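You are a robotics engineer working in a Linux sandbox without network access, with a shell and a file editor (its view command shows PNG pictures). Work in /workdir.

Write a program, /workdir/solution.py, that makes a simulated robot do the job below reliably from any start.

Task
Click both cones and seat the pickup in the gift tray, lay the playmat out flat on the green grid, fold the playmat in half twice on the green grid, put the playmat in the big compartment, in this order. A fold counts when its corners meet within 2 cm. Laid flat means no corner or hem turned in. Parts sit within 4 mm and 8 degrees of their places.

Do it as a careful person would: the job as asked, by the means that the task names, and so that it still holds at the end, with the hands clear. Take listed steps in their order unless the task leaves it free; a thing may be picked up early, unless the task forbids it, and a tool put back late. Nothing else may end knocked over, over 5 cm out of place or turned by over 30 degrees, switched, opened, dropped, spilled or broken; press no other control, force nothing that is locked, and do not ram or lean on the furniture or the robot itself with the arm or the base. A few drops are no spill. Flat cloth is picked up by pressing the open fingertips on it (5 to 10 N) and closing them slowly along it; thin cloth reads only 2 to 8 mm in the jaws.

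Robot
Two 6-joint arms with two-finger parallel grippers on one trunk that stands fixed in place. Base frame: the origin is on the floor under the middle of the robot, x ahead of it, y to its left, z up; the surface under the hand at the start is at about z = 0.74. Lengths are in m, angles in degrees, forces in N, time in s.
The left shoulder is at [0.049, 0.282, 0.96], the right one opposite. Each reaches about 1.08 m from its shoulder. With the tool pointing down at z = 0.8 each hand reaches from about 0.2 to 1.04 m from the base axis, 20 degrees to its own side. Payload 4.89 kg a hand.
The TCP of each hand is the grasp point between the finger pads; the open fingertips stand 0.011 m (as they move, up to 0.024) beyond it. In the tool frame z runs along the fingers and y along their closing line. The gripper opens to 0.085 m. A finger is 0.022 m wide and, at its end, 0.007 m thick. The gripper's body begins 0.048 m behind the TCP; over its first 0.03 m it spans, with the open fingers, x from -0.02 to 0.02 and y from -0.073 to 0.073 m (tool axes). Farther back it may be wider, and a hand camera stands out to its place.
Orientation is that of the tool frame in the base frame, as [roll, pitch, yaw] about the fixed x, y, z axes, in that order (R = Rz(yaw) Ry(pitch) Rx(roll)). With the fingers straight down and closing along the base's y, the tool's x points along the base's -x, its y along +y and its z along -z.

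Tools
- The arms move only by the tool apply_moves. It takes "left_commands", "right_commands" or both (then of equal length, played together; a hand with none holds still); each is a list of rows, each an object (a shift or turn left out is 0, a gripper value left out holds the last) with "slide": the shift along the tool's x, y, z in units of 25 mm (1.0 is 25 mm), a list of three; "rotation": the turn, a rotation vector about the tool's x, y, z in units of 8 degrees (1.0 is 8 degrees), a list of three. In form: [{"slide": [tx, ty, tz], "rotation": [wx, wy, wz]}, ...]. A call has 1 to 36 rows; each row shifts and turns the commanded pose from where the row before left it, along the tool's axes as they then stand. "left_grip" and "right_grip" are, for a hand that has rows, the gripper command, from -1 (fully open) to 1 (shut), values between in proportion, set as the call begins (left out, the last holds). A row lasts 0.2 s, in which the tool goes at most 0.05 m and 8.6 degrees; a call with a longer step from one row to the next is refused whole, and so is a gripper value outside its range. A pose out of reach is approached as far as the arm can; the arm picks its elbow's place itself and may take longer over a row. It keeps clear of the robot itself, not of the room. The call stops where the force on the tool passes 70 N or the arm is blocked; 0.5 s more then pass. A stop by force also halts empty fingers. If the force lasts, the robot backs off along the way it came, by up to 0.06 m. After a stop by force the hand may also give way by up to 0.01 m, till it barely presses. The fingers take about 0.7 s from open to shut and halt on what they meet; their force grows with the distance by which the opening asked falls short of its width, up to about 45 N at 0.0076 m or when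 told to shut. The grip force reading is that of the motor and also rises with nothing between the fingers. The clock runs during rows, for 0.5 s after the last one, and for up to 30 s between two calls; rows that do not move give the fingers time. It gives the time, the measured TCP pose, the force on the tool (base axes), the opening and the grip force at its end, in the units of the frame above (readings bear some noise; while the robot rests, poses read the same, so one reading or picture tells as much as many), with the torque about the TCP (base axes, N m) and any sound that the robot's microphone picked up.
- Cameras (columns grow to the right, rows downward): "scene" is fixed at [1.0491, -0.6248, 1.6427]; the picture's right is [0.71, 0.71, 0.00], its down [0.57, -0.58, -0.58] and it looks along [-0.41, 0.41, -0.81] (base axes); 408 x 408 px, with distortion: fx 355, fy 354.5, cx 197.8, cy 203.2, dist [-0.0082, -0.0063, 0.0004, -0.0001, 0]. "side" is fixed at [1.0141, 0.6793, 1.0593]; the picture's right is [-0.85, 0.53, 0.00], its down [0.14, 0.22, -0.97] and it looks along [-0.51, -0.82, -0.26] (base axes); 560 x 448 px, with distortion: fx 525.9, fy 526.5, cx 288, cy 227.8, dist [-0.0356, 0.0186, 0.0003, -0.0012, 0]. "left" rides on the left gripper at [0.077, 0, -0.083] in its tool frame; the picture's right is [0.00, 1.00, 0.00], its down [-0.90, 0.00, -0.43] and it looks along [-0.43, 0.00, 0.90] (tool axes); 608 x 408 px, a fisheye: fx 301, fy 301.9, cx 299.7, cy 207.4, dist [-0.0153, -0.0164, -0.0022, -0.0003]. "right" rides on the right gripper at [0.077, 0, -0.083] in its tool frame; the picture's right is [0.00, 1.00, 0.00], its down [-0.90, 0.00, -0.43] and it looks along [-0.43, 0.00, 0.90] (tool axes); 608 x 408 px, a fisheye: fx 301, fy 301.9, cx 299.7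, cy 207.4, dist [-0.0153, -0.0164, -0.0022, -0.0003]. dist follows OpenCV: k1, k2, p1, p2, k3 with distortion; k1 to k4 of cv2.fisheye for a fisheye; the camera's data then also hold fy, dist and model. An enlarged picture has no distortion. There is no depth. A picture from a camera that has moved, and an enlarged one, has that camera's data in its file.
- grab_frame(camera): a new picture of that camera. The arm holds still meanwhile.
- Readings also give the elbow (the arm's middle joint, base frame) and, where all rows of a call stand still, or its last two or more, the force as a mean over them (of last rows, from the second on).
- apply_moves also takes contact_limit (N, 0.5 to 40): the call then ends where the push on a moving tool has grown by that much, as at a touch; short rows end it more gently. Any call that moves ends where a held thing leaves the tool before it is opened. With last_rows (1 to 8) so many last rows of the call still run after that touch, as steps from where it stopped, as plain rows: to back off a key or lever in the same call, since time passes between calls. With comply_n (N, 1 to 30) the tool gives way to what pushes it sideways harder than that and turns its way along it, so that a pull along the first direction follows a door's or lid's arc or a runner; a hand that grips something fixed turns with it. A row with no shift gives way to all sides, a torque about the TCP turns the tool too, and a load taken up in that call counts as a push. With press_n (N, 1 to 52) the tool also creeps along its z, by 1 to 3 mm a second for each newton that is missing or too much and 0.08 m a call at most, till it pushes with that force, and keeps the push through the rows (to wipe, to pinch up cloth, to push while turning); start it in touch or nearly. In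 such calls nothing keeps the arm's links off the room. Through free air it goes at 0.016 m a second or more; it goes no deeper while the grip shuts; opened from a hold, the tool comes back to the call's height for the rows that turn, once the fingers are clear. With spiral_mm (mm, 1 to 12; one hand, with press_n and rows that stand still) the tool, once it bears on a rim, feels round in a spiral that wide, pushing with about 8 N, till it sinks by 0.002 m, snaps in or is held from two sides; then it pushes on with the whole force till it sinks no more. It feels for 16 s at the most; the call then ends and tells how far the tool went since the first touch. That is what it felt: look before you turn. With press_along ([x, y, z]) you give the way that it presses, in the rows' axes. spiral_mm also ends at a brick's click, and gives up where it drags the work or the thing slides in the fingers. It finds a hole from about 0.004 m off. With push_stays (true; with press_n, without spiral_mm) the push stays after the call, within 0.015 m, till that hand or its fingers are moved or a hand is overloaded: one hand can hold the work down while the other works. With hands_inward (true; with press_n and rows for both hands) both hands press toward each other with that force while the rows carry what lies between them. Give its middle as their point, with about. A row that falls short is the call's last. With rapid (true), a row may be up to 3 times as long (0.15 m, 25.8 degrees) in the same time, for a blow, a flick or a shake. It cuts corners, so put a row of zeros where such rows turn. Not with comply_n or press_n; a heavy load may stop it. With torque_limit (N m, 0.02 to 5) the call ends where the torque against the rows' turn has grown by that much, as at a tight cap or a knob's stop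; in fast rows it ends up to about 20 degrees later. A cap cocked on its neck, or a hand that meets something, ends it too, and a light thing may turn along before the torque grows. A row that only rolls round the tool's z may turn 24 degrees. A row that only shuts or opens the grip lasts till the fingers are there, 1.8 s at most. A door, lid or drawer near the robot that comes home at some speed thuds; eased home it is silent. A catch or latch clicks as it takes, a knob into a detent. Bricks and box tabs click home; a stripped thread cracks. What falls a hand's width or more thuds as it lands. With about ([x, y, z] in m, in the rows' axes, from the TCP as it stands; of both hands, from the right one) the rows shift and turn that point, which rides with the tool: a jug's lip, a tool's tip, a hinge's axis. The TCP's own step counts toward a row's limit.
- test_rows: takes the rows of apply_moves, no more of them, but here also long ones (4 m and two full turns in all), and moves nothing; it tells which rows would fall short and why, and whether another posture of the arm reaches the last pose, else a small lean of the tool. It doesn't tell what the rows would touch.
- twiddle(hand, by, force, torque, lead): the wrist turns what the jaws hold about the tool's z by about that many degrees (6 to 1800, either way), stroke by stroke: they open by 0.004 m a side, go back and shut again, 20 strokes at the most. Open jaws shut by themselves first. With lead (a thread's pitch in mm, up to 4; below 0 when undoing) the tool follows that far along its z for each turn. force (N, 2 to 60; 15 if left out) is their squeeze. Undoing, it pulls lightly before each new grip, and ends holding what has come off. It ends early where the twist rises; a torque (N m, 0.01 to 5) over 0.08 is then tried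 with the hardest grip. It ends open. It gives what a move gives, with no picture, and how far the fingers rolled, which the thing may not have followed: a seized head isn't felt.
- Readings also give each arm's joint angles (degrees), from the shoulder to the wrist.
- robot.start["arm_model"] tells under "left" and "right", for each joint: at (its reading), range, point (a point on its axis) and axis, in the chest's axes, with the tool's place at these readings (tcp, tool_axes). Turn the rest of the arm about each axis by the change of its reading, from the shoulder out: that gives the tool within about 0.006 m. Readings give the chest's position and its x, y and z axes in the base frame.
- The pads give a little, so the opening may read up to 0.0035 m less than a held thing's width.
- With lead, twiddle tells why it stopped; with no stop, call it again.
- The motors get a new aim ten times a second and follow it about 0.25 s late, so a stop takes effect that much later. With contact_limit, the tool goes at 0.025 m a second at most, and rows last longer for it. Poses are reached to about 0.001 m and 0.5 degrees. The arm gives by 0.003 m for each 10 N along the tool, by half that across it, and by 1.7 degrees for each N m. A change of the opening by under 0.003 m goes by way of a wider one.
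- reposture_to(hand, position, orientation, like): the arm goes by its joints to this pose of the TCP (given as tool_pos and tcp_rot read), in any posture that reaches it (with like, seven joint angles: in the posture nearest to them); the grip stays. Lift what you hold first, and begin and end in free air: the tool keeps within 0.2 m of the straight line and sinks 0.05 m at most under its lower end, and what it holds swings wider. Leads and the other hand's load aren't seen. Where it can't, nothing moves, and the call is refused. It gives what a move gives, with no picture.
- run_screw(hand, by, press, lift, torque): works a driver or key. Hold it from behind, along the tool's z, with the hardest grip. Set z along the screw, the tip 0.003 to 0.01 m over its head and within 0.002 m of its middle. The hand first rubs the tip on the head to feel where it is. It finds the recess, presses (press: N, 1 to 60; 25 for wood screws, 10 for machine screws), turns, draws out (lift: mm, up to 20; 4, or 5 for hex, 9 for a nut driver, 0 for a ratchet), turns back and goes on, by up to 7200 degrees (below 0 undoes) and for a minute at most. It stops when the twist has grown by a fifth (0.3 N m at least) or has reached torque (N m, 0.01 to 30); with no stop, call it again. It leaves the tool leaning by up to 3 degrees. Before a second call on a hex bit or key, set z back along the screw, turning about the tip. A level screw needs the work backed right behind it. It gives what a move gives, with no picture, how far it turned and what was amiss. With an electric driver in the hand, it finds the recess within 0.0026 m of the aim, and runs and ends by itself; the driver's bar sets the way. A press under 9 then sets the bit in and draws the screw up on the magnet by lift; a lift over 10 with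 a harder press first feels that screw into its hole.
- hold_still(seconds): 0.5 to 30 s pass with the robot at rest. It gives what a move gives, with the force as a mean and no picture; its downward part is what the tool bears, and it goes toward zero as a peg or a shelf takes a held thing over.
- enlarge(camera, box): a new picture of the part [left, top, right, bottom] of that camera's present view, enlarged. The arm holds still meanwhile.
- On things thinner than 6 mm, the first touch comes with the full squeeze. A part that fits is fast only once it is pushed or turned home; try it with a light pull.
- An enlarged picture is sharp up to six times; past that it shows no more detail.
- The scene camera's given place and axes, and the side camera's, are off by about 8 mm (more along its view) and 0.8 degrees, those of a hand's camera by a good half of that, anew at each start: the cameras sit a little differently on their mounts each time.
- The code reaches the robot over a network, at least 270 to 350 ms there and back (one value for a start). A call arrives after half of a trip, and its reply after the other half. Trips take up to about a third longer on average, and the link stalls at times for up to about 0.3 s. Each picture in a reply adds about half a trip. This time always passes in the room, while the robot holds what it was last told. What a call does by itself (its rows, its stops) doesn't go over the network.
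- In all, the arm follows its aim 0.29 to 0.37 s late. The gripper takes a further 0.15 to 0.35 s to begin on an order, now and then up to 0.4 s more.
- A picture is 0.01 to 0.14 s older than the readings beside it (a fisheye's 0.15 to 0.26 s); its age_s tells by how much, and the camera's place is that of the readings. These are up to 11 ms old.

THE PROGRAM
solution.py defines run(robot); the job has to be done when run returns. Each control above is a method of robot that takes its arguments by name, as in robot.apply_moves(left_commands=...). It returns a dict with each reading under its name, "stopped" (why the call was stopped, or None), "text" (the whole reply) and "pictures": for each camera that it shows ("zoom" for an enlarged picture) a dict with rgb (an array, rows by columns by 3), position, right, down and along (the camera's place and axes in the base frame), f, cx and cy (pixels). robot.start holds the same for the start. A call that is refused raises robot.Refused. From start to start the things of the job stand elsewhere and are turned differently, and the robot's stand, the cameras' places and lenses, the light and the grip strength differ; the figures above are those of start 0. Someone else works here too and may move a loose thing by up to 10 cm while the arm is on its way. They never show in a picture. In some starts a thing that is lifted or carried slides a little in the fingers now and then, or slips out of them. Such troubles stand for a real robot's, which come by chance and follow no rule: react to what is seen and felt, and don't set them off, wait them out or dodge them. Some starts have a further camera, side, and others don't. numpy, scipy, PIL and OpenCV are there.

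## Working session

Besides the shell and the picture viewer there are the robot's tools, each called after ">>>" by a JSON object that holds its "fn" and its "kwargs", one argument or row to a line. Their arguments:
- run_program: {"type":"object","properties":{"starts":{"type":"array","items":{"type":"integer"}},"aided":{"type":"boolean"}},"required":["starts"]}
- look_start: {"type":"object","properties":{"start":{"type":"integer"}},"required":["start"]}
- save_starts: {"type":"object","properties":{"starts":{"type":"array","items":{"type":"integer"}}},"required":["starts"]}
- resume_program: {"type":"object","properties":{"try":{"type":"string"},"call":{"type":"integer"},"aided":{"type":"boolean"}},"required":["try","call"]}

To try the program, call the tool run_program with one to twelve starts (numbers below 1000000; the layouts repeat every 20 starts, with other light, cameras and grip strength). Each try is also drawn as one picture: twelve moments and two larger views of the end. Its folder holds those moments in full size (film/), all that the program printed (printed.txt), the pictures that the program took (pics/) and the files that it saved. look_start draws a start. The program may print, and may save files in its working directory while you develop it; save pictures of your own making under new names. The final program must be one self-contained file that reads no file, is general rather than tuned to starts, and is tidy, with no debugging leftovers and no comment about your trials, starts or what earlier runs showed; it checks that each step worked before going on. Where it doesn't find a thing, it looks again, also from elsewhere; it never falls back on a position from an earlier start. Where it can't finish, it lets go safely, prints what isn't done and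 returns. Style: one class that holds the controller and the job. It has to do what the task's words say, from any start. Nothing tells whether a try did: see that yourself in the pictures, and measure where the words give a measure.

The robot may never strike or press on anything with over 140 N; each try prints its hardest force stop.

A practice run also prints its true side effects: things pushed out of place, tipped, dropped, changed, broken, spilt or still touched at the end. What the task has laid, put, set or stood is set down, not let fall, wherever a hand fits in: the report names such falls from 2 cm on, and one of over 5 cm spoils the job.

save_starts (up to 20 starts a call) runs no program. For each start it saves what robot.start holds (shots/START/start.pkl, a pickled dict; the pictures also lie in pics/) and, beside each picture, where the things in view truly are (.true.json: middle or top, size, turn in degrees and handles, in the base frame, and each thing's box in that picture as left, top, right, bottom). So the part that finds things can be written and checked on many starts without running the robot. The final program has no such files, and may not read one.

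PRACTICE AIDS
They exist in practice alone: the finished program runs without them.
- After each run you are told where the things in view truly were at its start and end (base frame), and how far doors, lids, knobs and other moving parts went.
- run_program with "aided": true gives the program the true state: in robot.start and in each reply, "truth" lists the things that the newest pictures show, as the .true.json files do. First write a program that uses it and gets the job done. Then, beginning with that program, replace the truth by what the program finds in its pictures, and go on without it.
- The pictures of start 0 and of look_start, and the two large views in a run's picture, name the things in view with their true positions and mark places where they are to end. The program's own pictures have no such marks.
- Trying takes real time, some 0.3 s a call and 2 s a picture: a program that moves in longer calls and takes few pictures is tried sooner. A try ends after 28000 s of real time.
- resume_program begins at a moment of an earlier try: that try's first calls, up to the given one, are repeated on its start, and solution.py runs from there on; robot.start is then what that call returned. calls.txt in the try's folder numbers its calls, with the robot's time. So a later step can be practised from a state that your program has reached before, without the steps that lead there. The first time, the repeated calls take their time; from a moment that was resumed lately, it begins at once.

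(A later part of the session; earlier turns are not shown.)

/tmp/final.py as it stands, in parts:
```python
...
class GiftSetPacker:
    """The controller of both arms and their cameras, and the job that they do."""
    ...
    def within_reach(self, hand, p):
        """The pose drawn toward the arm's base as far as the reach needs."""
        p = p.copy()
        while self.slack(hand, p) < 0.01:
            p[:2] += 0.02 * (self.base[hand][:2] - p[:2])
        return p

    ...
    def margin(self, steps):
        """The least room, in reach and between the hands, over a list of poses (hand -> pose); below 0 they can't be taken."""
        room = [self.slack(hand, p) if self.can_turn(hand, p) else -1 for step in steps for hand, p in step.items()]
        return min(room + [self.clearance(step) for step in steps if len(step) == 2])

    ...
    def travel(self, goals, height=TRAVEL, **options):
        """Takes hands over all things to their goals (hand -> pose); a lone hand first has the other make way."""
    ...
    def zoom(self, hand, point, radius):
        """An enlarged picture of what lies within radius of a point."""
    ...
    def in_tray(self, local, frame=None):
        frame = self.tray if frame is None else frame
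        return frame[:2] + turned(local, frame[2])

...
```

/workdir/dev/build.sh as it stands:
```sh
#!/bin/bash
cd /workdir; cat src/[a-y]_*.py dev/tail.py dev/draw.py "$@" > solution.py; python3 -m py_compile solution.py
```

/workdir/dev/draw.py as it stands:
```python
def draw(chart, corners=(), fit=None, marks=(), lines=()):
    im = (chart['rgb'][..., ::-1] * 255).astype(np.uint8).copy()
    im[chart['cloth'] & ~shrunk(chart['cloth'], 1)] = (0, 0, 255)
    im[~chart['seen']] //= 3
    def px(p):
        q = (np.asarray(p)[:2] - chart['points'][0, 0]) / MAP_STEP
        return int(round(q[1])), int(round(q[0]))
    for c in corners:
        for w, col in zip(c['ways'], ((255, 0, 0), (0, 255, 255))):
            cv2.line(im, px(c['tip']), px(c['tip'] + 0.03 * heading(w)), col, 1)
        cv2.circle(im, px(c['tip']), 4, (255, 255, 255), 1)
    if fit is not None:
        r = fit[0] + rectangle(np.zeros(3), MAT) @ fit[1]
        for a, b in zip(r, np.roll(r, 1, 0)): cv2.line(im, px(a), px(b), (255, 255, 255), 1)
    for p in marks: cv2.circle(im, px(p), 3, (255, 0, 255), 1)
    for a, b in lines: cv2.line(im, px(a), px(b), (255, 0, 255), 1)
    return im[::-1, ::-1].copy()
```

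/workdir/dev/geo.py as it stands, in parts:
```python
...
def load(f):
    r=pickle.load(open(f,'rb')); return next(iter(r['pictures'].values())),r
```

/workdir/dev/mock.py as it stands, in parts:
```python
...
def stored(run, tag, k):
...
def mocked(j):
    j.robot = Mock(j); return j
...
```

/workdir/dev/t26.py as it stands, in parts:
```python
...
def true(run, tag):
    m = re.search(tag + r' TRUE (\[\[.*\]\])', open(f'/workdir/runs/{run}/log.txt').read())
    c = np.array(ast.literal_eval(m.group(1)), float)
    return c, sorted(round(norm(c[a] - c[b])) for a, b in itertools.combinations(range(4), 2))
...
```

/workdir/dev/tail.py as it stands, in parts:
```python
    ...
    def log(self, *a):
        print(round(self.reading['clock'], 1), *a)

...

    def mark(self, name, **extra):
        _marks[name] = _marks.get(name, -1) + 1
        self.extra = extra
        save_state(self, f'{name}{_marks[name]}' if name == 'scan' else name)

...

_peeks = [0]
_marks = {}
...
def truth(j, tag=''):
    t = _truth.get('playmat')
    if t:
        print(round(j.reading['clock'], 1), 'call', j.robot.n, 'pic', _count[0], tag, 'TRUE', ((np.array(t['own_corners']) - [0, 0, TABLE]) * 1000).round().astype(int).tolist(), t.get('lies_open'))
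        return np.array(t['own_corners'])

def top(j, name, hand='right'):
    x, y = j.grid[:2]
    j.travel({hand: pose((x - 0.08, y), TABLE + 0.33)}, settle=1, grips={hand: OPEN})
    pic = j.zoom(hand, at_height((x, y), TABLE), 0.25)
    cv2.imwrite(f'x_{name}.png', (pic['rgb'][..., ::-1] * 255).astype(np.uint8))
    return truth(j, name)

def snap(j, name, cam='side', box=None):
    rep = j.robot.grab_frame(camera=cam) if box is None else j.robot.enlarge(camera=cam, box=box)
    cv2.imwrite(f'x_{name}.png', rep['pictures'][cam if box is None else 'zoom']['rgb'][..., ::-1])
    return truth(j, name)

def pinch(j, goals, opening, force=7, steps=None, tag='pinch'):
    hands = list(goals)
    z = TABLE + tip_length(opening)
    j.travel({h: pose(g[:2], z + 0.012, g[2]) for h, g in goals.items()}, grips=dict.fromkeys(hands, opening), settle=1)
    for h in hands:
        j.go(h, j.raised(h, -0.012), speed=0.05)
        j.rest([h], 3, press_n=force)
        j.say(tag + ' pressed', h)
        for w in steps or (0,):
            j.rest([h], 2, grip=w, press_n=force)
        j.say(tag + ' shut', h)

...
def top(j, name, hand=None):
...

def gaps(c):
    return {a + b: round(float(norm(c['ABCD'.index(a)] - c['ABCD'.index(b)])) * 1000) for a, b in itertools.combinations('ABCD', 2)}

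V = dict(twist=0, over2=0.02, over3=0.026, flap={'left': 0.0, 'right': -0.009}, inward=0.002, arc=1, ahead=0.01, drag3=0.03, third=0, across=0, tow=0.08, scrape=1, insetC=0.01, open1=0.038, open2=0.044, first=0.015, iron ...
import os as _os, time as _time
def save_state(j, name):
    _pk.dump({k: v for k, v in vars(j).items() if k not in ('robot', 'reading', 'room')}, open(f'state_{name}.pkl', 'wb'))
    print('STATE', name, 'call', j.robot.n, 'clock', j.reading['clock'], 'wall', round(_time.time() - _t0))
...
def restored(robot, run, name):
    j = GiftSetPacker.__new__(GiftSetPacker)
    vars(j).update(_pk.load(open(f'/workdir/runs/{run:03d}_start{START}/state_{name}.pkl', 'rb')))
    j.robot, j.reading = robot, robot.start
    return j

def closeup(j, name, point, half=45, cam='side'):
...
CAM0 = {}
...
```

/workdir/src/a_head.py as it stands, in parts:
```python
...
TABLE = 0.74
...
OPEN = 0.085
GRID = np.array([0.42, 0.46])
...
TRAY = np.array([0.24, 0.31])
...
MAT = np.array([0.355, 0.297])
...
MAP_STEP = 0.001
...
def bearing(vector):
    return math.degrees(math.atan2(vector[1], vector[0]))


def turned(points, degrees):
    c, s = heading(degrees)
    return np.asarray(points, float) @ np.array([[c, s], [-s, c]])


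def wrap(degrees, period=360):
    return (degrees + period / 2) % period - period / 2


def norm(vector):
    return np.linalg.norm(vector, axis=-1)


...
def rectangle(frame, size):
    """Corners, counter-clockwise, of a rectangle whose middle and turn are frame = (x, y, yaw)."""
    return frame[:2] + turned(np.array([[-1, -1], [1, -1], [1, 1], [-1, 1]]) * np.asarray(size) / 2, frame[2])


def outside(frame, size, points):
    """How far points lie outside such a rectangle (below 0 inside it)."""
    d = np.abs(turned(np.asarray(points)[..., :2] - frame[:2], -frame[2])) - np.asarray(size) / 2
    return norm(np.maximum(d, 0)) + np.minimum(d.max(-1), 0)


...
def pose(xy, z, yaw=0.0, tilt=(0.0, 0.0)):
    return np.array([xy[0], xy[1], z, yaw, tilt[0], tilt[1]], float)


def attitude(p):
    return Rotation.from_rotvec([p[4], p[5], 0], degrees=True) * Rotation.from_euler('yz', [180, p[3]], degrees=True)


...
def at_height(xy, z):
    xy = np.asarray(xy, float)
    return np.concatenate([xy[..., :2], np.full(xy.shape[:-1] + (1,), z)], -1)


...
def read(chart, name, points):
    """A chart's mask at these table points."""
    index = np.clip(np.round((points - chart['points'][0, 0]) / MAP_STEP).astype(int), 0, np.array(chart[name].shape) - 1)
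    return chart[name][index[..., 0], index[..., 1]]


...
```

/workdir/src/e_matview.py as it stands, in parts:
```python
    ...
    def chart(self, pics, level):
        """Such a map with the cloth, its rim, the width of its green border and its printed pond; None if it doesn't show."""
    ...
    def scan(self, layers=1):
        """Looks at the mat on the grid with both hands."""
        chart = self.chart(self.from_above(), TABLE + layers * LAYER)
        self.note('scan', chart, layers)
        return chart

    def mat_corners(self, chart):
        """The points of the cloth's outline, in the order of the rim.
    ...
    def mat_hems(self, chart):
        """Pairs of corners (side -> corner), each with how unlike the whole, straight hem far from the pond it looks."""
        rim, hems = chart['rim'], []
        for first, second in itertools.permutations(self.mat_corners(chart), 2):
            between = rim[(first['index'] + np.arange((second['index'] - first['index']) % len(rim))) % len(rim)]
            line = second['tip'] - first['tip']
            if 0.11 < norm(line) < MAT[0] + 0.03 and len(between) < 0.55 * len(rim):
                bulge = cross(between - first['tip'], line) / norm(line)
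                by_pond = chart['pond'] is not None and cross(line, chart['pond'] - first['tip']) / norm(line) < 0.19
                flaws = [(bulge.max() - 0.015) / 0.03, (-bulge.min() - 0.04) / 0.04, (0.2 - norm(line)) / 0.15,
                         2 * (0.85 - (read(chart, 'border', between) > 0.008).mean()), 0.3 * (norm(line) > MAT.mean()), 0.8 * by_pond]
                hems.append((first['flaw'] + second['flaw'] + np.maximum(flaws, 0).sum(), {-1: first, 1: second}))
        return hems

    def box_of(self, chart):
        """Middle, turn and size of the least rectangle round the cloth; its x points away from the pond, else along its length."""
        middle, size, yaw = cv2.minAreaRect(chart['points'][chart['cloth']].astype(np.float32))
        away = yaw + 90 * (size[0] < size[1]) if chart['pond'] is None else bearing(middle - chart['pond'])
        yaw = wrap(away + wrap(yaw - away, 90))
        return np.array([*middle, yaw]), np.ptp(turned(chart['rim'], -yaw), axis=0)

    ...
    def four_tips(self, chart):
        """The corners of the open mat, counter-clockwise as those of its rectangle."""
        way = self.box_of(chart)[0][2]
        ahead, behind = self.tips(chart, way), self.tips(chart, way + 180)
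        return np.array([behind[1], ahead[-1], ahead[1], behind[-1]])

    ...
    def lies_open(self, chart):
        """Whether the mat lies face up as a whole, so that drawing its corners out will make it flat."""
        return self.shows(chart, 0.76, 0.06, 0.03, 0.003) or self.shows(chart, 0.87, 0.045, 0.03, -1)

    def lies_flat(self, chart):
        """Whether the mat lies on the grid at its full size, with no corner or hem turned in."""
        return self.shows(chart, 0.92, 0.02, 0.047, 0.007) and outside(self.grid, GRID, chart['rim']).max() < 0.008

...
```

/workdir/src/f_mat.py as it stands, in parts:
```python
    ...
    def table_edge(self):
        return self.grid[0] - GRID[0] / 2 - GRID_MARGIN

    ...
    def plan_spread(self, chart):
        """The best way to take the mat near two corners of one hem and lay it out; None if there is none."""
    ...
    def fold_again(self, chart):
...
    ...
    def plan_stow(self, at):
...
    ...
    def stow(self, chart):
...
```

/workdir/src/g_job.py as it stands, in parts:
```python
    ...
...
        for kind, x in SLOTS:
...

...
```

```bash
                self.log('spread plan', round(flaw, 2), round(way), round(final), min(plan[0] for plan in plans), {side: p.round(3) for side, p in points.items()})
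                return dict(min(plans, key=lambda plan: plan[0])[1], pair=pair)
        return None

    def spread_choices(self, points, outs, way, final):
        """Ranked ways to pinch a hem at two points, across the directions outs, and turn it from one direction to another."""
        middle, half = (points[1] + points[-1]) / 2, min(norm(points[1] - points[-1]) / 2, 0.11)
        start, splay, apart = self.bed(final) - (MAT[0] / 2 + 0.03) * heading(final), 12 * (half < 0.1), max(half, 0.06)
        for grips in self.grip_choices([(middle, way), (start, final), (start + MAT[0] * heading(final), final)], 0.12):
            goals = {hand: leaning(pose(points[side], TABLE + SHUT_TIP, outs[side] + yaw), outs[side] - 90 * side, splay)
                     for hand, (side, yaw) in grips.items()}
            if min(self.margin([{hand: p}]) for hand, p in goals.items()) < 0:
                continue
            cramped = self.clearance(goals) < 0.005
            leant = leaning(goals['left'], bearing(goals['right'][:2] - goals['left'][:2]), 30) + [0, 0, 0.014, 0, 0, 0]
            lift = [self.lifted(self.abreast(grips, middle - back * heading(way), way, apart, splay), height)
                    for back, height in ((0.01, 0.08), (0.06, 0.24))]
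            lift += self.swinging(grips, (middle - 0.1 * heading(way), start), (way, final), apart, HANG, splay)[1:]
            margin = self.margin(lift + self.unrolling(grips, final, 0.12, MAT[0]) + [dict(goals, left=leant)] * int(cramped))
            if margin > 0:
                yield ((cramped, -round(min(margin, 0.011), 3), sum(abs(p[3]) for p in goals.values())),
                       {'goals': goals, 'leant': leant if cramped else None, 'grips': grips, 'lift': lift, 'start': start, 'way': final})

    def open_hem(self, pair, inset):
        """Draws two corners apart, pressing this far from their tips, so that the pleats in the hem between them come out."""
        line = pair[1]['tip'] - pair[-1]['tip']
        along, short = line / norm(line), MAT[1] + 0.008 - norm(line)
        aside = np.clip((self.bed(0) - (pair[1]['tip'] + pair[-1]['tip']) / 2) @ along, -short / 2, short / 2)
        strokes = []
        for side, corner in pair.items():
            at = corner['tip'] + inset * heading(corner['ways'][0] + wrap(corner['ways'][1] - corner['ways'][0]) / 2)
            strokes.append((at, at + (aside + side * short / 2) * along + 0.012 * turned(along, -90)))
        return self.rub(strokes, 4)

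    def spread(self, plan):
        """Takes the mat near two corners, lets it hang, draws the hem taut and lays the mat out."""
        goals, grips, way = plan['goals'], plan['grips'], plan['way']
        if plan['leant'] is None:
            held = self.pinch(goals)
        else:
            self.make_way('left', goals['left'])
            held = self.pinch({'left': goals['left']}) and self.go('left', plan['leant'], speed=0.08) and self.pinch({'right': goals['right']})
        if not (held and self.carry(plan['lift'], 0.18, settle=2)):
            return self.lay_down(way)
        self.follow([self.lifted(self.abreast(grips, plan['start'], way, 0.165), HANG)], contact_limit=2.5)
        half = norm(self.fingertips('left') - self.fingertips('right')) / 2 - 0.002
        self.log('stretched', round(half, 3))
        steps = self.unrolling(grips, way, half, MAT[0] if half < MAT.mean() / 2 - PINCH_INSET else MAT[1])
        if not (self.holds(HANDS) and self.carry(steps[:2], 0.15, settle=2) and self.carry(steps[2:-2], 0.15, settle=2) and self.carry(steps[-2:], 0.06)):
            return self.lay_down(way)
        self.rest(HANDS, 2, press_n=5)
        for opening in (0.025, PINCH + 0.008):
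            self.rest(HANDS, grip=opening, press_n=5)
        pulls = {hand: HEM_PULL * heading(way) + 0.004 * side * heading(way + 90) for hand, (side, _) in grips.items()}
        self.move({hand: [self.aim[hand] + np.r_[pulls[hand], 0, 0, 0, 0]] for hand in HANDS}, speed=0.06, press_n=4)
        return self.lift_off(HANDS, 0.07)

    def tauten(self, chart):
        """Draws the ends of a hem, or of a diagonal, apart if they lie too near each other; tells whether it did."""
        tips, ideal = self.four_tips(chart), rectangle(np.zeros(3), MAT)
        short, first, second = max((norm(ideal[a] - ideal[b]) - norm(tips[a] - tips[b]) - 0.006 * (b - a == 2), a, b)
                                   for a, b in itertools.combinations(range(4), 2))
        skew = norm(tips[0] - tips[2]) - norm(tips[1] - tips[3])
        self.log('tauten', round(short, 3), first, second, round(skew, 3))
        if short < 0.017:
            if abs(skew) < 0.009:
                return False
            first, second = (1, 3) if skew > 0 else (0, 2)
        middle = tips.mean(0)
        ideal = middle + turned(ideal * 1.01, bearing([(ideal * (tips - middle)).sum(), cross(ideal, tips - middle).sum()]))
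        strokes = []
        for k, other in ((first, second), (second, first)):
            along, inward = (tips[k] - tips[other]) / norm(tips[k] - tips[other]), (middle - tips[k]) / norm(middle - tips[k])
            at = tips[k] + 0.028 * inward
            strokes.append((at, at + (max((ideal[k] - tips[k]) @ along, 0) + 0.003) * along))
        return self.rub(strokes, 3)

    def smooth(self, chart):
        """Brushes corners that stand up outward and presses them down; tells whether there were any."""
        tips = self.four_tips(chart)
        blunt = tips[read(chart, 'border', tips) < 0.053]
        for tip in blunt:
            out, options = bearing(tip - tips.mean(0)), []
            for hand, yaw in itertools.product(HANDS, wrap(out + 90, 180) + np.array([0, -180, 180])):
                steps = [self.lifted({hand: pose(tip, TABLE + SHUT_TIP, yaw)}, height, out, shift)
                         for shift, height in ((-0.042, 0.04), (-0.042, 0.01), (-0.015, 0.0055), (0.004, 0.003))]
                options.append(((self.margin(steps) < 0, norm(steps[-1][hand][4:]), norm(tip - self.base[hand][:2]) + abs(yaw) / 1000), steps))
            steps = min(options, key=lambda option: option[0])[1]
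            self.log('smooth', tip.round(3))
            self.travel(steps[0], TABLE + 0.1, grips=dict.fromkeys(steps[0], 0.006))
            self.press(steps[1:])
        return len(blunt) > 0

    def draw_onto_grid(self, chart):
        """Slides the open mat by its leading corners if it reaches beyond the grid; tells whether it did."""
        if outside(self.grid, GRID, chart['rim']).max() < 0.002:
            return False
        local, room = turned(chart['rim'] - self.grid[:2], -self.grid[2]), GRID / 2 - 0.012
        shift = turned(np.maximum(-room - local.min(0), 0) - np.maximum(local.max(0) - room, 0), self.grid[2])
        tips = self.four_tips(chart)
        leading = tips[np.argsort(tips @ shift)[2:]]
        self.log('onto grid', shift.round(3))
        return self.rub([(at, at + shift) for at in leading + 0.12 * (tips.mean(0) - leading)], 3)

    def touch_up(self, chart, done):
        """Makes the next small correction that the open mat needs and notes it in done; tells whether it made one."""
        for correct, most in ((self.tauten, 6), (self.smooth, 1), (self.draw_onto_grid, 2)):
            if done.count(correct) < most and correct(chart):
                done.append(correct)
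                return True
        return False

    def lay_flat(self):
        """Works on the mat till it lies flat on the grid, if possible with its pond near or to the left; gives its chart."""
        done = []
        while True:
            chart, plan = self.scan(), None
            if chart is not None and (outside(self.grid, GRID, chart['points'][chart['cloth']]) < 0).mean() > 0.4:
                if self.lies_open(chart) and (self.lays >= 4 or abs(wrap(self.box_of(chart)[0][2] + 45)) < 80):
                    if self.touch_up(chart, done):
                        continue
                    if self.lies_flat(chart):
                        return chart
                plan = self.plan_spread(chart)
            pleated = plan is not None and norm(plan['pair'][1]['tip'] - plan['pair'][-1]['tip']) < MAT[1] - 0.025
            if pleated and done.count(self.open_hem) < 2 and self.open_hem(plan['pair'], 0.013 if self.open_hem in done else 0.024):
                done.append(self.open_hem)
                continue
            require(self.lays < 10, 'the playmat could not be laid flat')
            done, self.lays = [], self.lays + 1
            if plan is None:
                self.retrieve()
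            else:
                self.spread(plan)

    # ---------------------------------------------------------- the first fold

    def halfway(self, chart, way, side, inset):
        """The point that halves the open mat's length along a direction, at this inset from its edge on one side."""
        middle, length = chart['points'][chart['cloth']].mean(0), MAT[0]
        u, v = (turned(chart['rim'] - middle, -way) * [1, side]).T
        runs = np.arange(-length / 2 - 0.04, length / 2 + 0.04, MAP_STEP)
        edge = np.array([v[np.abs(u - run) < 0.002].max(initial=0) for run in np.clip(runs, 0.04 - length / 2, length / 2 - 0.04)])
        edge = ndimage.gaussian_filter1d(edge, 8)
        line = middle + turned(np.stack([runs, side * (edge - 0.032)], 1), way)
        inside = np.flatnonzero(read(chart, 'cloth', line))
        arc = np.append(0, np.cumsum(norm(np.diff(line, axis=0))))
        point = line[np.abs(arc - (arc[inside[0]] + arc[inside[-1]]) / 2).argmin()]
        return point + side * (0.032 - inset) * heading(way + 90)

    def plan_fold(self, chart, shifts):
        """The best way to take the open mat at both ends of its middle line and lay it down doubled, crease to the left.

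        The half with the pond goes underneath if the arms allow it. shifts moves the pinch on each side ahead.
        """
        x, y = self.grid[:2]
        hang, drag, along = (MAT[0] - PINCH) / 2, 0.04, self.box_of(chart)[0][2]
        crease = np.array([x - 0.04, np.clip(-0.06, y - 0.03, y) + MAT[0] / 4 - 0.02])
        start = crease - (hang + drag) * heading(90)
        for way in (along + 180, along):
            ends = {side: self.halfway(chart, way, side, 0.02) + shifts.get(side, 0) * heading(way) for side in (1, -1)}
            way += wrap(bearing(ends[1] - ends[-1]) - 90 - way)
            final = way + wrap(90 - way)
            if abs(final - way) > 135:
                continue
            middle, half = (ends[1] + ends[-1]) / 2, norm(ends[1] - ends[-1]) / 2
            plans = []
            for grips in self.grip_choices([(middle, way), (start, final), (crease, final)], half):
                goals, last = self.abreast(grips, middle, way, half), self.abreast(grips, crease, final, half + 0.001)
                lift = [self.lifted(goals, 0.6 * hang)] + self.swinging(grips, (middle, start), (way, final), half + 0.001, hang + 0.03)
                lay = self.laying(last, final, hang, drag) + [self.lifted(last, 0.024, 90, -0.006, 30), self.lifted(last, 0.0137, 90, 0, 40)]
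                margin = self.margin([goals] + lift + lay)
                if margin > 0:
                    plans.append(((-round(min(margin, 0.01), 3), sum(abs(p[3]) for p in goals.values())),
                                  {'goals': goals, 'lift': lift, 'lay': lay, 'ends': last, 'way': way, 'grips': grips}))
            if plans:
                self.log('fold plan', round(way), min(plans, key=lambda plan: plan[0])[0])
                return min(plans, key=lambda plan: plan[0])[1]
        return None

    def lopsidedness(self, plan):
        """For each side at which a hand holds up the mat's middle: how much farther the cloth reaches ahead than behind."""
        errors = {}
        for hand, (side, _) in plan['grips'].items():
            pic = self.look(hand)
            runs, insets = np.meshgrid(np.arange(0.05, 0.22, MAP_STEP), np.arange(0, 0.02, 0.002))
            lime = colour(pic, 'lime') & ~pic['hidden']
            errors[side] = 0
            for sense in (1, -1):
                spots = self.fingertips(hand)[:2] + turned(np.stack([sense * runs, -side * insets], -1), plan['way'])
                errors[side] += sense * runs[cleaned(sample(pic, lime, at_height(spots, TABLE + LAYER)) > 0.5, 1)].max(initial=0)
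        self.log('lopsided', errors, [self.width(hand) for hand in HANDS])
        return errors

    def take_middle(self):
        """Lays the mat flat and pinches it up at both ends of its middle line, till its halves are even; gives the plan of the fold."""
        shifts = {}
        for _ in range(4):
            plan = self.plan_fold(self.lay_flat(), shifts)
            self.mark('flat')
            require(plan, 'the playmat lies out of reach for folding')
            if self.pinch(plan['goals'], 8, 0.038) and self.carry([self.lifted(plan['goals'], 0.04)], 0.08, settle=3):
                errors = {side: error for side, error in self.lopsidedness(plan).items() if abs(error) > 0.018}
                if not errors:
                    return plan
                shifts.update({side: math.copysign(0.005, error) for side, error in errors.items()})
            if self.follow([self.lifted(plan['goals'], 0.004)], speed=0.08):
                self.rest(HANDS, 2, press_n=4)
                self.rest(HANDS, grip=0.05, press_n=4)
            self.release(HANDS, 0.05)
        raise RuntimeError('the playmat could not be taken by its middle')

    def fold_once(self):
        """Lifts the flat mat by its middle, so that its halves hang together, and lays it down; gives its chart if they are flush."""
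        plan = self.take_middle()
        if not (self.carry(plan['lift'], 0.15, settle=3) and self.carry(plan['lay'], 0.1)):
            return self.lay_down(90)
        ends = plan['ends']
        self.rest(HANDS, grip=0.016)
        self.follow([self.lifted(ends, 0.042, 90, 0.028, 40), self.lifted(ends, 0.052)], speed=0.1)
        self.press([self.lifted(ends, 0.03, 90, 0.002), self.lifted(ends, 0.006, 90, 0.014)])
        chart = self.scan(2)
        self.mark('fold1')
        return chart if self.lies_folded(chart, DOUBLED, (0.076, 0.076)) else None

    # -------------------------------------- taking all layers at the table's edge

    def steer(self, at, shift, turn):
        """Presses the open fingertips of one hand on the twice folded mat, and slides and turns it with them."""
        hand, opening = 'right', 0.07
        start = pose(at, TABLE + 4 * LAYER + 0.002 + tip_length(opening), 90 * (turn < -90))
        self.travel({hand: self.eased(hand, start + [0, 0, 0.03, 0, 0, 0])}, TABLE + 0.1, grips={hand: opening}, settle=2)
        if self.go(hand, start, speed=0.07):
            self.rest([hand], 2, press_n=7)
            self.go(hand, self.aim[hand] + np.r_[shift, 0, turn, 0, 0], speed=0.05, press_n=7, settle=1)
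            self.say('steered', hand)
        self.lift_off([hand])

    def draw_to_edge(self, chart, layers):
        """Slides the folded mat toward the robot till its near end juts out over the table's edge; gives its near and far corners."""
        near, far = self.ends_of(chart)
        lengths = {side: far[side][0] - near[side][0] for side in near}
        aside = np.clip(-0.15 - near[-1][1], 0, 0.02)
        for _ in range(3):
            misses = {side: self.table_edge() - OVERHANG[layers] - near[side][0] for side in near}
            self.log('misses', misses)
            if max(map(abs, misses.values())) < (0.006 if layers == 2 else 0.0035):
                break
            if layers == 2:
                spots = {side: near[side] + (0.048, -0.022 * side) for side in near}
                self.rub([(spot, spot + (misses[side] + math.copysign(0.0015, misses[side]), aside)) for side, spot in spots.items()], 4, layers)
            else:
                mean = (misses[1] + misses[-1]) / 2
                self.steer((near[1] + near[-1]) / 2 + (0.065, 0), (mean + math.copysign(0.0015, mean), aside),
                           math.degrees((misses[-1] - misses[1]) / norm(near[1] - near[-1])))
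            chart, aside = self.scan(layers), 0
            require(chart, 'the playmat was lost from view')
            near, far = self.ends_of(chart)
            near = {side: np.array([far[side][0] - lengths[side], tip[1]]) for side, tip in near.items()}
        return near, far

    def clamp(self, ys, overhang, stances):
        """Lifts the end that juts over the table's edge on the rear fingers, at ys (hand -> y), and shuts the jaws on it.

        stances lists, best first, each hand's lean and splay. Gives the stance taken, or None if the cloth isn't held.
        """
        def at(stance, x, z, opening=0.08):
            return {hand: slanted(np.array([self.table_edge() + x, ys[hand], TABLE + z]), 0, SIDE[hand], *stance[hand], opening) for hand in ys}

        def scoop(stance):
            low = min(0.032, 0.08 * math.sin(math.radians(min(lean for lean, _ in stance.values()))) - 0.008 - 0.004 * (len(ys) == 1))
            back = -overhang - 0.016
            return [at(stance, x, z) for x, z in ((back - 0.004, 0.1), (back, 0.04), (back, -low), (-0.008, -low), (-0.006, -0.01), (-0.003, 0.004))]

        stance = next((stance for stance in stances if self.reachable(scoop(stance) + [at(stance, -0.003, 0.004, 0)])), None)
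        require(stance, "the table's edge is out of reach")
        self.log('stance', stance, ys)
        steps = scoop(stance)
        self.travel(steps[0], TABLE + 0.1, grips=dict.fromkeys(ys, 0.08))
        if self.follow(steps[1:4], speed=0.1, settle=2) and self.follow(steps[4:], speed=0.05, settle=2):
            for opening in (0.055, 0.03, 0.014, 0):
                self.follow([at(stance, -0.003, 0.004, opening)], speed=0.04, grips=dict.fromkeys(ys, opening), settle=3)
            for hand in ys: self.say('clamped', hand)
            self.jaw_shots('clamped', ys)
            if self.holds(ys):
                return stance
        self.rest(ys, grip=0.08)
        self.follow([at(stance, -overhang - 0.03, 0.004), at(stance, -overhang - 0.03, 0.1)], speed=0.08)
        return None

    def fold_again(self, chart):
        """Clamps the near end of the doubled mat and carries it over onto the far end; gives its chart if all corners meet."""
        near, far = self.draw_to_edge(chart, 2)
        insets = {'left': 0.042, 'right': 0.018}
        ys = {hand: near[SIDE[hand]][1] - SIDE[hand] * insets[hand] for hand in HANDS}
        stance = self.clamp(ys, OVERHANG[2], [{'left': (lean + 8, 16 - splay), 'right': (lean, splay)} for lean in (34, 30, 26) for splay in (8, 0, -6)])
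        if stance is None:
            return None
        starts = {hand: np.array([self.table_edge() - 0.003, ys[hand]]) for hand in HANDS}
        flaps = {'left': self.table_edge() - near[1][0], 'right': self.table_edge() - near[-1][0] - 0.009}

        def arc(*stops):
            turn = bearing(far[1] - far[-1]) - 90
            right = far[-1] + turned((-flaps['right'], insets['right'] + 0.002), turn)
            ends = {'right': right, 'left': right + turned((flaps['right'] - flaps['left'], ys['left'] - ys['right']), turn)}
            return [{hand: self.eased(hand, slanted(at_height(starts[hand] + run * (ends[hand] - starts[hand]), TABLE + height),
                                                    turn * min(run, 1), SIDE[hand], lean, stance[hand][1])) for hand in HANDS}
                    for run, height, lean in stops]

        for stops in ([(0.2, 0.052, 20), (0.42, 0.106, 8), (0.55, 0.125, 0), (0.68, 0.117, -10), (0.84, 0.085, -20)], [(0.94, 0.042, -28)]):
            if not self.carry(arc(*stops), 0.1, settle=2):
                return self.lay_down(0)
            chart = self.chart([self.look(hand) for hand in HANDS], TABLE + LAYER)
            self.note('mid', chart)
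            seen = self.tips(chart, 0) if chart else far
            far = {side: seen[side] if norm(seen[side] - far[side]) < 0.025 else far[side] for side in far}
        if not self.carry(arc((1, 0.012, -35)), 0.07, settle=2):
            return self.lay_down(0)
        self.rest(HANDS, grip=0.014)
        self.follow(arc((1.11, 0.05, -35), (1.11, 0.09, -10)), speed=0.08)
        chart = self.scan(4)
        self.mark('fold2')
        flush = self.lies_folded(chart, QUARTERED, (0.038, 0.076)) and (np.sort(self.box_of(chart)[1]) < (0.168, 0.192)).all()
        return chart if flush else None

    def plan_stow(self, at):
        """Poses that bring the folded mat, clamped at this place, over the big compartment, lay it in and leave it; None if there are none."""
        hand, hang = 'right', MAT[1] / 2 - OVERHANG[4] + 0.006
        high, floor = hang + 0.085, TRAY_FLOOR + 0.012

        def held(xy, height, way, lean=0):
            return {hand: self.eased(hand, slanted(at_height(xy, TABLE + height), way, -1, lean))}

        lift = [held(at + (run, 0), height, 0, lean)
                for run, height, lean in ((0.015, 0.04, 22), (0.05, 0.1, 10), (0.1, hang + 0.02, 0), (0.11, high, 0))]
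        for way in sorted(wrap(self.tray[2] + np.array([0, 180, 270])), key=abs):
            middle = self.compartment()[:2] + CLAMP_OFFSET * heading(way + 90)
            start, end = middle + 0.092 * heading(way), middle - 0.048 * heading(way)
            swing = [held(xy, high, turn) for xy, turn in zip(np.linspace(at + (0.11, 0), start, 7), np.linspace(0, way, 7))][1:]
            lay = [held(end + run * (start - end), floor + rise * hang, way, lean)
                   for run, rise, lean in ((1, 1.05, 0), (0.92, 0.93, 3), (0.55, 0.68, 14), (0.23, 0.38, 25), (0.05, 0.12, 30), (0, 0, 30))]
            leave = [held(end - 0.028 * heading(way), floor + height, way, lean) for height, lean in ((0.048, 30), (0.09, 10))]
            if self.reachable(lift + swing + lay + leave):
                self.log('stow plan', round(way), self.tray.round(3))
                return lift, swing, lay, leave
        return None

    def stow(self, chart):
        """Turns the folded mat's hems to the table's edge, clamps them and lays the mat in the big compartment; tells whether it lies there."""
        hand, middle = 'right', self.box_of(chart)[0][:2]
        self.steer(middle, (self.table_edge() + 0.13 - middle[0], 0), -180)
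        chart = self.scan(4)
        require(chart, 'the playmat was lost from view')
        near, _ = self.draw_to_edge(chart, 4)
        self.mark('twisted')
        at = np.array([self.table_edge() - 0.003, (near[1][1] + near[-1][1]) / 2 + CLAMP_OFFSET])
        self.go('left', *self.route('left', self.parking('left')))
        self.renew_tray(hand)
        plan = self.plan_stow(at)
        require(plan, 'the big compartment is out of reach')
        lift, swing, lay, leave = plan
        stances = [{hand: (lean, splay)} for lean in (42, 36, 30) for splay in (0, -10)]
        if not any(self.clamp({hand: at[1]}, OVERHANG[4], stances) for _ in range(2)):
            return False
        if not (self.carry(lift, 0.12, settle=2) and self.carry(swing, 0.14, settle=3) and self.carry(lay, 0.09, settle=1)):
            self.lay_down(180)
            return False
        self.peek('laid', hand)
        self.rest([hand], grip=0.016)
        self.follow(leave, speed=0.08)
        self.mark('stowed')
        return self.lies_stowed(hand)

    def lies_stowed(self, hand):
        """Looks whether the mat lies, still folded, within the walls of the big compartment."""
        self.renew_tray(hand)
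        frame = self.compartment()
        self.travel({hand: self.within_reach(hand, pose(frame[:2] - (0.06, 0), TABLE + 0.25))}, settle=1, grips={hand: OPEN})
        pic, points = self.look(hand), lattice(frame, COMPARTMENT + 0.1, 0.002)
        lime = colour(pic, 'lime') & (pic['hsv'][..., 1] > 0.25) & ~pic['hidden']
        seen = points[cleaned(sample(pic, lime, at_height(points, TABLE + TRAY_FLOOR + 4 * LAYER)) > 0.5, 1)]
        if len(seen) < 1500:
            return False
        size = sorted(cv2.minAreaRect(seen.astype(np.float32))[1])
        self.log('stowed', len(seen), np.round(size, 3), outside(frame, COMPARTMENT, seen).max().round(3))
        return outside(frame, COMPARTMENT, seen).max() < 0.006 and size[0] < 0.18 and size[1] < 0.2
EOF
cat > src/g_job.py <<'EOF'

    # ------------------------------------------------------------ the gift tray

    def slide_tray(self, by):
        """Clamps a wall of the big compartment and slides the gift tray over the table."""
        hand = 'right'
        walls = [((0, (TRAY[1] - TRAY_WALL) / 2), 0), *[((side * (TRAY[0] - TRAY_WALL) / 2, COMPARTMENT_Y), 90) for side in (1, -1)]]
        for _ in range(3):
            local, turn = min(walls, key=lambda wall: abs(wrap(self.tray[2] + wall[1], 180)) + 100 * self.in_tray(wall[0])[1])
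            goal = pose(self.in_tray(local), TABLE + 0.018 + SHUT_TIP, wrap(self.tray[2] + turn, 180))
            self.hover(hand, goal, goal[3], TABLE + 0.085, 0.03)
            self.go(hand, goal, contact_limit=4, settle=1)
            if not self.reading['stopped']:
                self.rest([hand], grip=0)
                self.say('wall', hand)
                if self.holds([hand]):
                    before = self.measured(hand)
                    self.go(hand, before + np.r_[by, 0, 0, 0, 0], speed=0.1, settle=2)
                    self.say('slid', hand)
                    moved = (self.measured(hand) - before)[:2]
                    self.tray[:2] += moved
                    by = by - moved
                    if norm(by) < 0.01:
                        self.let_go(hand, 0.025)
                        return
            self.let_go(hand, 0.03)
            self.renew_tray(hand)
        raise RuntimeError('the gift tray could not be slid')

    # ------------------------------------------------------------------ the job

    def pack_mat(self):
        """Lays the mat flat, folds it twice and stows it, starting over where that fails; the gift tray makes room meanwhile."""
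        overlap = rectangle(self.tray, TRAY)[:, 1].max() - (self.grid[1] - GRID[1] / 2)
        aside = np.array([0, -overlap - 0.015]) if overlap > 0.015 else None
        if aside is not None:
            self.slide_tray(aside)
        try:
            self.note_clutter()
            self.fetch_mat()
            for _ in range(3):
                doubled = self.fold_once()
                quartered = doubled and self.fold_again(doubled)
                if quartered and self.stow(quartered):
                    return
                self.log('START OVER')
            raise RuntimeError('the playmat could not be folded and stowed')
        finally:
            self.free_hands()
            if aside is not None:
                self.slide_tray(-aside)

    def check_parts(self):
        """Looks whether the cones and the pickup are still in their places."""
        for kind, x in SLOTS:
            hand = self.nearer_hand(self.slot(x))
            require(any(self.is_seated(hand, kind, x) for _ in range(2)), f'the {kind} is no longer seen in its place')

    def free_hands(self):
        """Sets down whatever a hand still holds."""
        for hand in HANDS:
            if self.width(hand) < 0.07 and self.reading[hand + '_grip_force'] > 3:
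                self.feel_down(hand, max(self.aim[hand][2] - TABLE - SHUT_TIP - 0.003, 0))
                self.let_go(hand, min(self.width(hand) + 0.025, OPEN))

    def do_job(self):
        """Does the steps in their order, and leaves the hands empty and clear."""
        steps = [('clicking the cones and seating the pickup', self.pack_parts),
                 ('folding and stowing the playmat', self.pack_mat),
                 ('the last check of the parts', self.check_parts)]
        try:
            while steps:
                steps[0][1]()
                steps.pop(0)
            print('The gift set is packed.')
        except Exception as problem:
            self.log('PROBLEM', _tb.format_exc())
            print(f"Not done: {', '.join(name for name, _ in steps)} ({problem}).")
            self.free_hands()
        self.move({hand: self.route(hand, self.parking(hand)) for hand in HANDS}, grips=dict.fromkeys(HANDS, OPEN))
EOF
cat > src/z_run.py <<'EOF'


def run(robot):
    GiftSetPacker(robot).do_job()
EOF
cat > dev/final.py <<'EOF'
"""Builds the tidy solution from src: drops all dev lines."""
import glob, re, sys, py_compile
text = ''.join(open(f).read() for f in sorted(glob.glob('/workdir/src/[a-z]_*.py')))
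dev = re.compile(r'\bself\.(log|say|peek|note|mark|ear_shot|jaw_shots)\(')
out = ''.join(l for l in text.splitlines(True) if not dev.search(l))
path = sys.argv[1] if len(sys.argv) > 1 else '/workdir/solution.py'
open(path, 'w').write(out)
py_compile.compile(path, doraise=True)
print(path, len(out.splitlines()), 'lines')
EOF
python3 dev/final.py /tmp/final.py; python3 -m pyflakes /tmp/final.py 2>&1 | head; grep -n "V\[" src/*.py; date
```

```text
/tmp/final.py 1969 lines
python3.13: No module named pyflakes
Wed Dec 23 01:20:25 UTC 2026
```

```bash
cd /workdir; cp dev/tail.py dev/tail_047.txt; python3 - <<'EOF'
p='dev/tail.py'; s=open(p).read()
a=s.index("    def mark(self"); b=s.index("_peeks = [0]")
s=s[:a]+'''    def mark(self, name):
        _marks[name] = _marks.get(name, -1) + 1
        truth(self, name)
        save_state(self, name + (str(_marks[name]) if _marks[name] else ''))

    def note(self, tag, chart, layers=0):
        _peeks[0] += 1
        c = truth(self, tag)
        if chart is None: return
        if layers == 1:
            frame, size = self.box_of(chart)
            self.log('flatness', frame.round(3), size.round(3), round(chart['cloth'].sum() * MAP_STEP ** 2 / MAT.prod(), 3), read(chart, 'border', self.four_tips(chart)).round(3),
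                     read(chart, 'border', chart['rim']).min().round(3), outside(self.grid, GRID, chart['rim']).max().round(3), self.lies_open(chart), self.lies_flat(chart))
            self.mark('scan')
        im = draw(chart, self.mat_corners(chart) if layers == 1 else (), None, ())
        if c is not None:
            for k, p in enumerate(c):
                q = (p[:2] - chart['points'][0, 0]) / MAP_STEP
                at = (int(im.shape[1] - 1 - round(q[1])), int(im.shape[0] - 1 - round(q[0])))
                cv2.circle(im, at, 2, (0, 0, 0), -1); cv2.putText(im, 'ABCD'[k], (at[0] + 5, at[1]), 0, 0.4, (0, 0, 0))
        cv2.imwrite(f'x_{_peeks[0]:02d}_{tag}{layers}.png', im[50:-50, 50:-50])

'''+s[b:]
s=s.replace("        truth(self, name)\n        save_state", "        if name != 'scan': truth(self, name)\n        save_state")
a=s.index("V = dict("); b=s.index("import os as _os")
s=s[:a]+s[b:]
# drop old helpers
a=s.index("def top(j, name, hand='right')"); b=s.index("def snap(")
s=s[:a]+s[b:]
a=s.index("def pinch(j, goals"); b=s.index("def gaps(c)")
s=s[:a]+s[b:]
s=s.replace("    j.robot, j.reading = robot, robot.start\n", "    j.robot, j.reading = robot, robot.start\n    j.lays = getattr(j, 'lays', 1)\n")
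open(p,'w').write(s)
EOF
cat > dev/e41.py <<'EOF'
def finish(j):
    j.travel({'right': j.within_reach('right', pose(j.in_tray((0, 0.02)) - [0.05, 0], TABLE + 0.26))}, settle=1, grips={'right': OPEN})
    pic = j.zoom('right', at_height(j.in_tray((0, 0.02)), TABLE), 0.19)
    cv2.imwrite('x_99_end.png', (pic['rgb'][..., ::-1] * 255).astype(np.uint8))
    c = truth(j, 'end')
    if c is not None: print('END gaps', gaps(c), 'in tray', turned(c[:, :2] - j.tray[:2], -j.tray[2]).round(3).tolist())

@logged
def run(robot):
    j = restored(robot, 41, 'fold1')
    CAM0['side'] = robot.grab_frame(camera='side')['pictures']['side']
    ch = j.fold_again(j.scan(2))
    print('fold_again', ch is not None)
    print('stow', j.stow(ch))
    j.check_parts()
    finish(j)
EOF
dev/build.sh dev/e41.py; cat > dev/t28.py <<'EOF'
exec(open('/workdir/dev/mock.py').read())
import glob, io, contextlib
for d in sorted(glob.glob('/workdir/runs/047_start*')):
    run = d.split('/')[-1]
    n = len(re.findall(r'pic (\d+) scan', open(d + '/log.txt').read()))
    out = []
    for k in range(n):
        j, ch = stored(run, 'scan', k)
        f, size = j.box_of(ch)
        o = j.lies_open(ch); t = abs(wrap(f[2] + 45)) < 80
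        s = ('F' if j.lies_flat(ch) else 'O' if o else '-') + ('' if t else '!')
        if not (o and t):
            buf = io.StringIO()
            with contextlib.redirect_stdout(buf): p = j.plan_spread(ch)
            s += '(' + ' '.join(buf.getvalue().split()[3:6]) + ' %d)' % (1000 * norm(p['pair'][1]['tip'] - p['pair'][-1]['tip'])) if p else '(none)'
        out.append(s)
    print(run, ' '.join(out))
EOF
python3 dev/t28.py
```

```text
047_start20 -(0.4 26 0 159) -(0.13 26 0 296) O O F F
047_start22 -(0.57 27 0 160) -(0.21 28 0 277) -(0.76 5 0 301) -(1.77 -256 -360 300) O F F F
047_start23 -(0.33 29 0 171) -(0.14 28 0 293) O O F F
047_start24 -!(0.52 28 0 143) -(0.14 27 0 290) O F F
047_start26 -(0.49 27 0 146) -(0.13 26 0 293) O O F O
047_start27 -(0.33 26 0 169) -(0.12 25 0 292) O F F
047_start28 -(0.76 21 0 222) -(0.75 22 0 234) -!(0.49 -270 -360 260) O!(0.45 -270 -360 294) O!(0.44 89 0 289) O!(0.46 88 0 289) F!(0.49 -269 -360 290)
047_start29 -(0.2 24 0 188) -(0.13 23 0 291) O F F F
047_start33 -(0.15 30 0 230) -(0.16 29 0 291) O O F F
047_start36 -!(0.41 28 0 177) -!(0.21 27 0 189) -!(0.23 26 0 195) -(1.54 5 0 192) O!(0.43 87 0 229) O!(0.44 87 0 288) O!(0.46 87 0 287) O!(0.43 86 0 283) F!(0.44 89 0 289)
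047_start38 -(0.6 25 0 144) -(0.12 23 0 288) O F F
047_start39 -(0.45 31 0 155) -(0.65 29 0 292) O O O O O F O F F F
```

```bash
cd /workdir; sed -i 's/0.3 \* (norm(line) > MAT.mean()), 0.8 \* by_pond\]/0.3 * (norm(line) > MAT.mean()), 0.5 * by_pond]/' src/e_matview.py; dev/build.sh dev/e41.py; python3 - <<'EOF'
import json
d=json.load(open('/workdir/shots/0/pics/000_scene.true.json'))
for t in (d if isinstance(d,list) else d.get('things', d)): print({k:v for k,v in t.items() if k not in ('box',)})
EOF
```

```text
{'name': 'gift tray', 'centre': [0.636, -0.456, 0.76], 'size': [0.24, 0.31, 0.041], 'yaw': -161.0, 'tilt': 0, 'foot_top_z': [0.74, 0.781]}
{'name': 'mini pickup', 'centre': [0.458, 0.245, 0.753], 'size': [0.066, 0.032, 0.027], 'yaw': -110.0, 'tilt': 0, 'foot_top_z': [0.74, 0.767]}
{'name': 'traffic cone', 'centre': [0.635, -0.048, 0.76], 'size': [0.025, 0.025, 0.04], 'yaw': 138.0, 'tilt': 0, 'foot_top_z': [0.74, 0.78]}
{'name': 'traffic cone', 'centre': [0.498, 0.142, 0.76], 'size': [0.025, 0.025, 0.04], 'yaw': -6.0, 'tilt': 0, 'foot_top_z': [0.74, 0.78]}
{'name': 'playmat', 'centre': [0.842, 0.239, 0.76], 'corners': [[0.752, 0.178, 0.775], [0.908, 0.14, 0.775], [0.938, 0.299, 0.748], [0.79, 0.345, 0.745]], 'top_z': 0.789, 'own_corners': [[0.79, 0.345, 0.745], [0.774, 0.167, 0.746], [0.895, 0.133, 0.778], [0.919, 0.321, 0.745]], 'lies_open': 0.29}
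{'name': 'green grid', 'top': [0.6, -0.09, 0.74], 'size': [0.46, 0.42], 'yaw': 90.0}
{'name': 'big compartment', 'top': [0.648, -0.492, 0.744], 'size': [0.234, 0.227], 'yaw': -161.0}
{'name': 'toy tray', 'centre': [0.559, 0.29, 0.746], 'size': [0.21, 0.085, 0.012], 'yaw': -81.0, 'tilt': 0, 'foot_top_z': [0.74, 0.752]}
{'name': 'mat tray', 'centre': [0.841, 0.243, 0.757], 'size': [0.19, 0.19, 0.035], 'yaw': -101.0, 'tilt': 0, 'foot_top_z': [0.74, 0.775]}
{'name': 'red plug', 'centre': [0.545, 0.483, 0.746], 'size': [0.013, 0.013, 0.053], 'yaw': 0.0, 'tilt': 90, 'foot_top_z': [0.738, 0.754]}
{'name': 'green plug', 'centre': [0.595, 0.508, 0.746], 'size': [0.013, 0.013, 0.053], 'yaw': 0.0, 'tilt': 90, 'foot_top_z': [0.738, 0.754]}
{'name': 'yellow plug', 'centre': [0.445, 0.478, 0.746], 'size': [0.013, 0.013, 0.053], 'yaw': 0.0, 'tilt': 90, 'foot_top_z': [0.738, 0.754]}
{'name': 'supply switch', 'centre': [0.74, 0.57, 0.815], 'handles': [[0.741, 0.57, 0.819]], 'moves': 'turns', 'axis': [0.0, -1.0, 0.0], 'pivot': [0.74, 0.57, 0.812], 'now': -12.0, 'shut_open': [-12.0, 12.0]}
{'name': 'black plug', 'centre': [0.495, 0.525, 0.746], 'size': [0.013, 0.013, 0.048], 'yaw': 0.0, 'tilt': 90, 'foot_top_z': [0.738, 0.754]}
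```

```bash
cd /workdir; cat > dev/t29.py <<'EOF'
exec(open('/workdir/dev/mock.py').read())
import glob, json, io, contextlib
j0, ch0 = stored('047_start24', 'fold2', 0)
for s in range(20):
    things = {}
    for f in glob.glob(f'/workdir/shots/{s}/pics/*.true.json'):
        d = json.load(open(f))
        for t in (d if isinstance(d, list) else d.get('things', d)): things[t['name']] = t
    st = pickle.load(open(f'/workdir/shots/{s}/start.pkl', 'rb'))
    class R: start = st
    j = GiftSetPacker(R); mocked(j)
    j.grid = np.array([*things['green grid']['top'][:2], 0])
    tr = things['gift tray']; c = np.array(things['big compartment']['top'][:2])
    j.tray = np.array([*tr['centre'][:2], bearing(c - tr['centre'][:2]) - 90])
    overlap = rectangle(j.tray, TRAY)[:, 1].max() - (j.grid[1] - GRID[1] / 2)
    if overlap > 0.015: j.tray[1] -= overlap + 0.015
    at = np.array([j.table_edge() - 0.003, j.grid[1] - 0.04])
    buf = io.StringIO()
    with contextlib.redirect_stdout(buf): plan = j.plan_stow(at)
    lay = plan[2] if plan else None
    print(s, 'grid', j.grid[:2], 'overlap', round(overlap, 3), buf.getvalue().strip(), lay and [round(norm(p['right'][4:])) for p in lay], plan and round(j.margin(sum(map(list, plan), [])), 3),
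          lay and 'flange r %.3f' % min(norm((p['right'][:3] - 0.242 * attitude(p['right']).apply([0, 0, 1]) - j.base['right'])[:2]) for p in lay + plan[3]))
EOF
python3 dev/t29.py
```

```text
0 grid [ 0.6  -0.09] overlap 0.049 0.0 stow plan 18 [   0.636   -0.52  -161.565] [0, 3, 14, 25, 30, 30] 0.19 flange r 0.428
1 grid [ 0.7  -0.09] overlap 0.041 0.0 stow plan 17 [   0.74    -0.518 -163.443] [0, 3, 14, 25, 30, 30] 0.094 flange r 0.518
2 grid [ 0.6  -0.09] overlap 0.052 0.0 stow plan -108 [   0.625   -0.498 -108.435] [0, 3, 14, 25, 30, 30] 0.228 flange r 0.614
3 grid [0.7  0.01] overlap 0.101 0.0 stow plan -15 [   0.718   -0.416 -195.124] [0, 3, 14, 25, 30, 30] 0.13 flange r 0.452
4 grid [0.6  0.01] overlap -0.066 0.0 stow plan 31 [   0.599   -0.481 -148.782] [0, 3, 14, 25, 30, 30] 0.233 flange r 0.417
5 grid [0.55 0.01] overlap 0.164 0.0 stow plan 43 [ 0.533 -0.43  42.879] [0, 3, 14, 25, 30, 30] 0.312 flange r 0.306
6 grid [ 0.65 -0.04] overlap 0.214 0.0 stow plan -31 [  0.682  -0.48  -31.218] [0, 3, 14, 25, 30, 30] 0.14 flange r 0.480
7 grid [ 0.65 -0.14] overlap 0.172 0.0 stow plan 20 [ 0.651 -0.572 19.855] [0, 3, 14, 25, 30, 30] 0.203 flange r 0.414
8 grid [ 0.6  -0.09] overlap 0.265 0.0 stow plan -105 [   0.597   -0.491 -105.124] [0, 3, 14, 25, 30, 30] 0.265 flange r 0.590
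9 grid [ 0.55 -0.04] overlap -0.05 0.0 stow plan 37 [   0.599   -0.516 -142.524] [0, 3, 14, 25, 30, 30] 0.235 flange r 0.456
10 grid [0.65 0.01] overlap 0.095 0.0 stow plan -23 [  0.651  -0.425 -23.199] [0, 3, 14, 25, 30, 30] 0.172 flange r 0.438
11 grid [ 0.7  -0.04] overlap 0.299 0.0 stow plan -15 [   0.643   -0.466 -195.124] [0, 3, 14, 25, 30, 30] 0.195 flange r 0.375
12 grid [0.55 0.01] overlap 0.338 0.0 stow plan 10 [   0.577   -0.409 -169.563] [0, 3, 14, 25, 30, 30] 0.25 flange r 0.320
13 grid [ 0.6  -0.14] overlap 0.057 0.0 stow plan -108 [   0.679   -0.548 -108.435] [0, 3, 14, 25, 30, 30] 0.18 flange r 0.681
14 grid [0.7  0.01] overlap 0.156 0.0 stow plan 6 [ 0.649 -0.402  6.009] [0, 3, 14, 25, 30, 30] 0.188 flange r 0.379
15 grid [0.65 0.06] overlap 0.194 0.0 stow plan 6 [ 0.613 -0.352  6.009] [0, 3, 14, 25, 30, 30] 0.213 flange r 0.354
16 grid [0.65 0.01] overlap 0.196 0.0 stow plan 9 [   0.657   -0.407 -171.027] [0, 3, 14, 25, 30, 30] 0.177 flange r 0.397
17 grid [ 0.7  -0.04] overlap 0.03 0.0 stow plan -103 [   0.789   -0.437 -103.325] [0, 3, 14, 25, 30, 30] 0.069 flange r 0.769
18 grid [ 0.55 -0.09] overlap -0.037 0.0 stow plan -76 [  0.571  -0.51  -76.329] [0, 3, 14, 25, 30, 30] 0.254 flange r 0.528
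19 grid [ 0.7  -0.09] overlap 0.002 0.0 stow plan 6 [   0.73    -0.484 -174.144] [0, 3, 14, 25, 30, 30] 0.105 flange r 0.477
```

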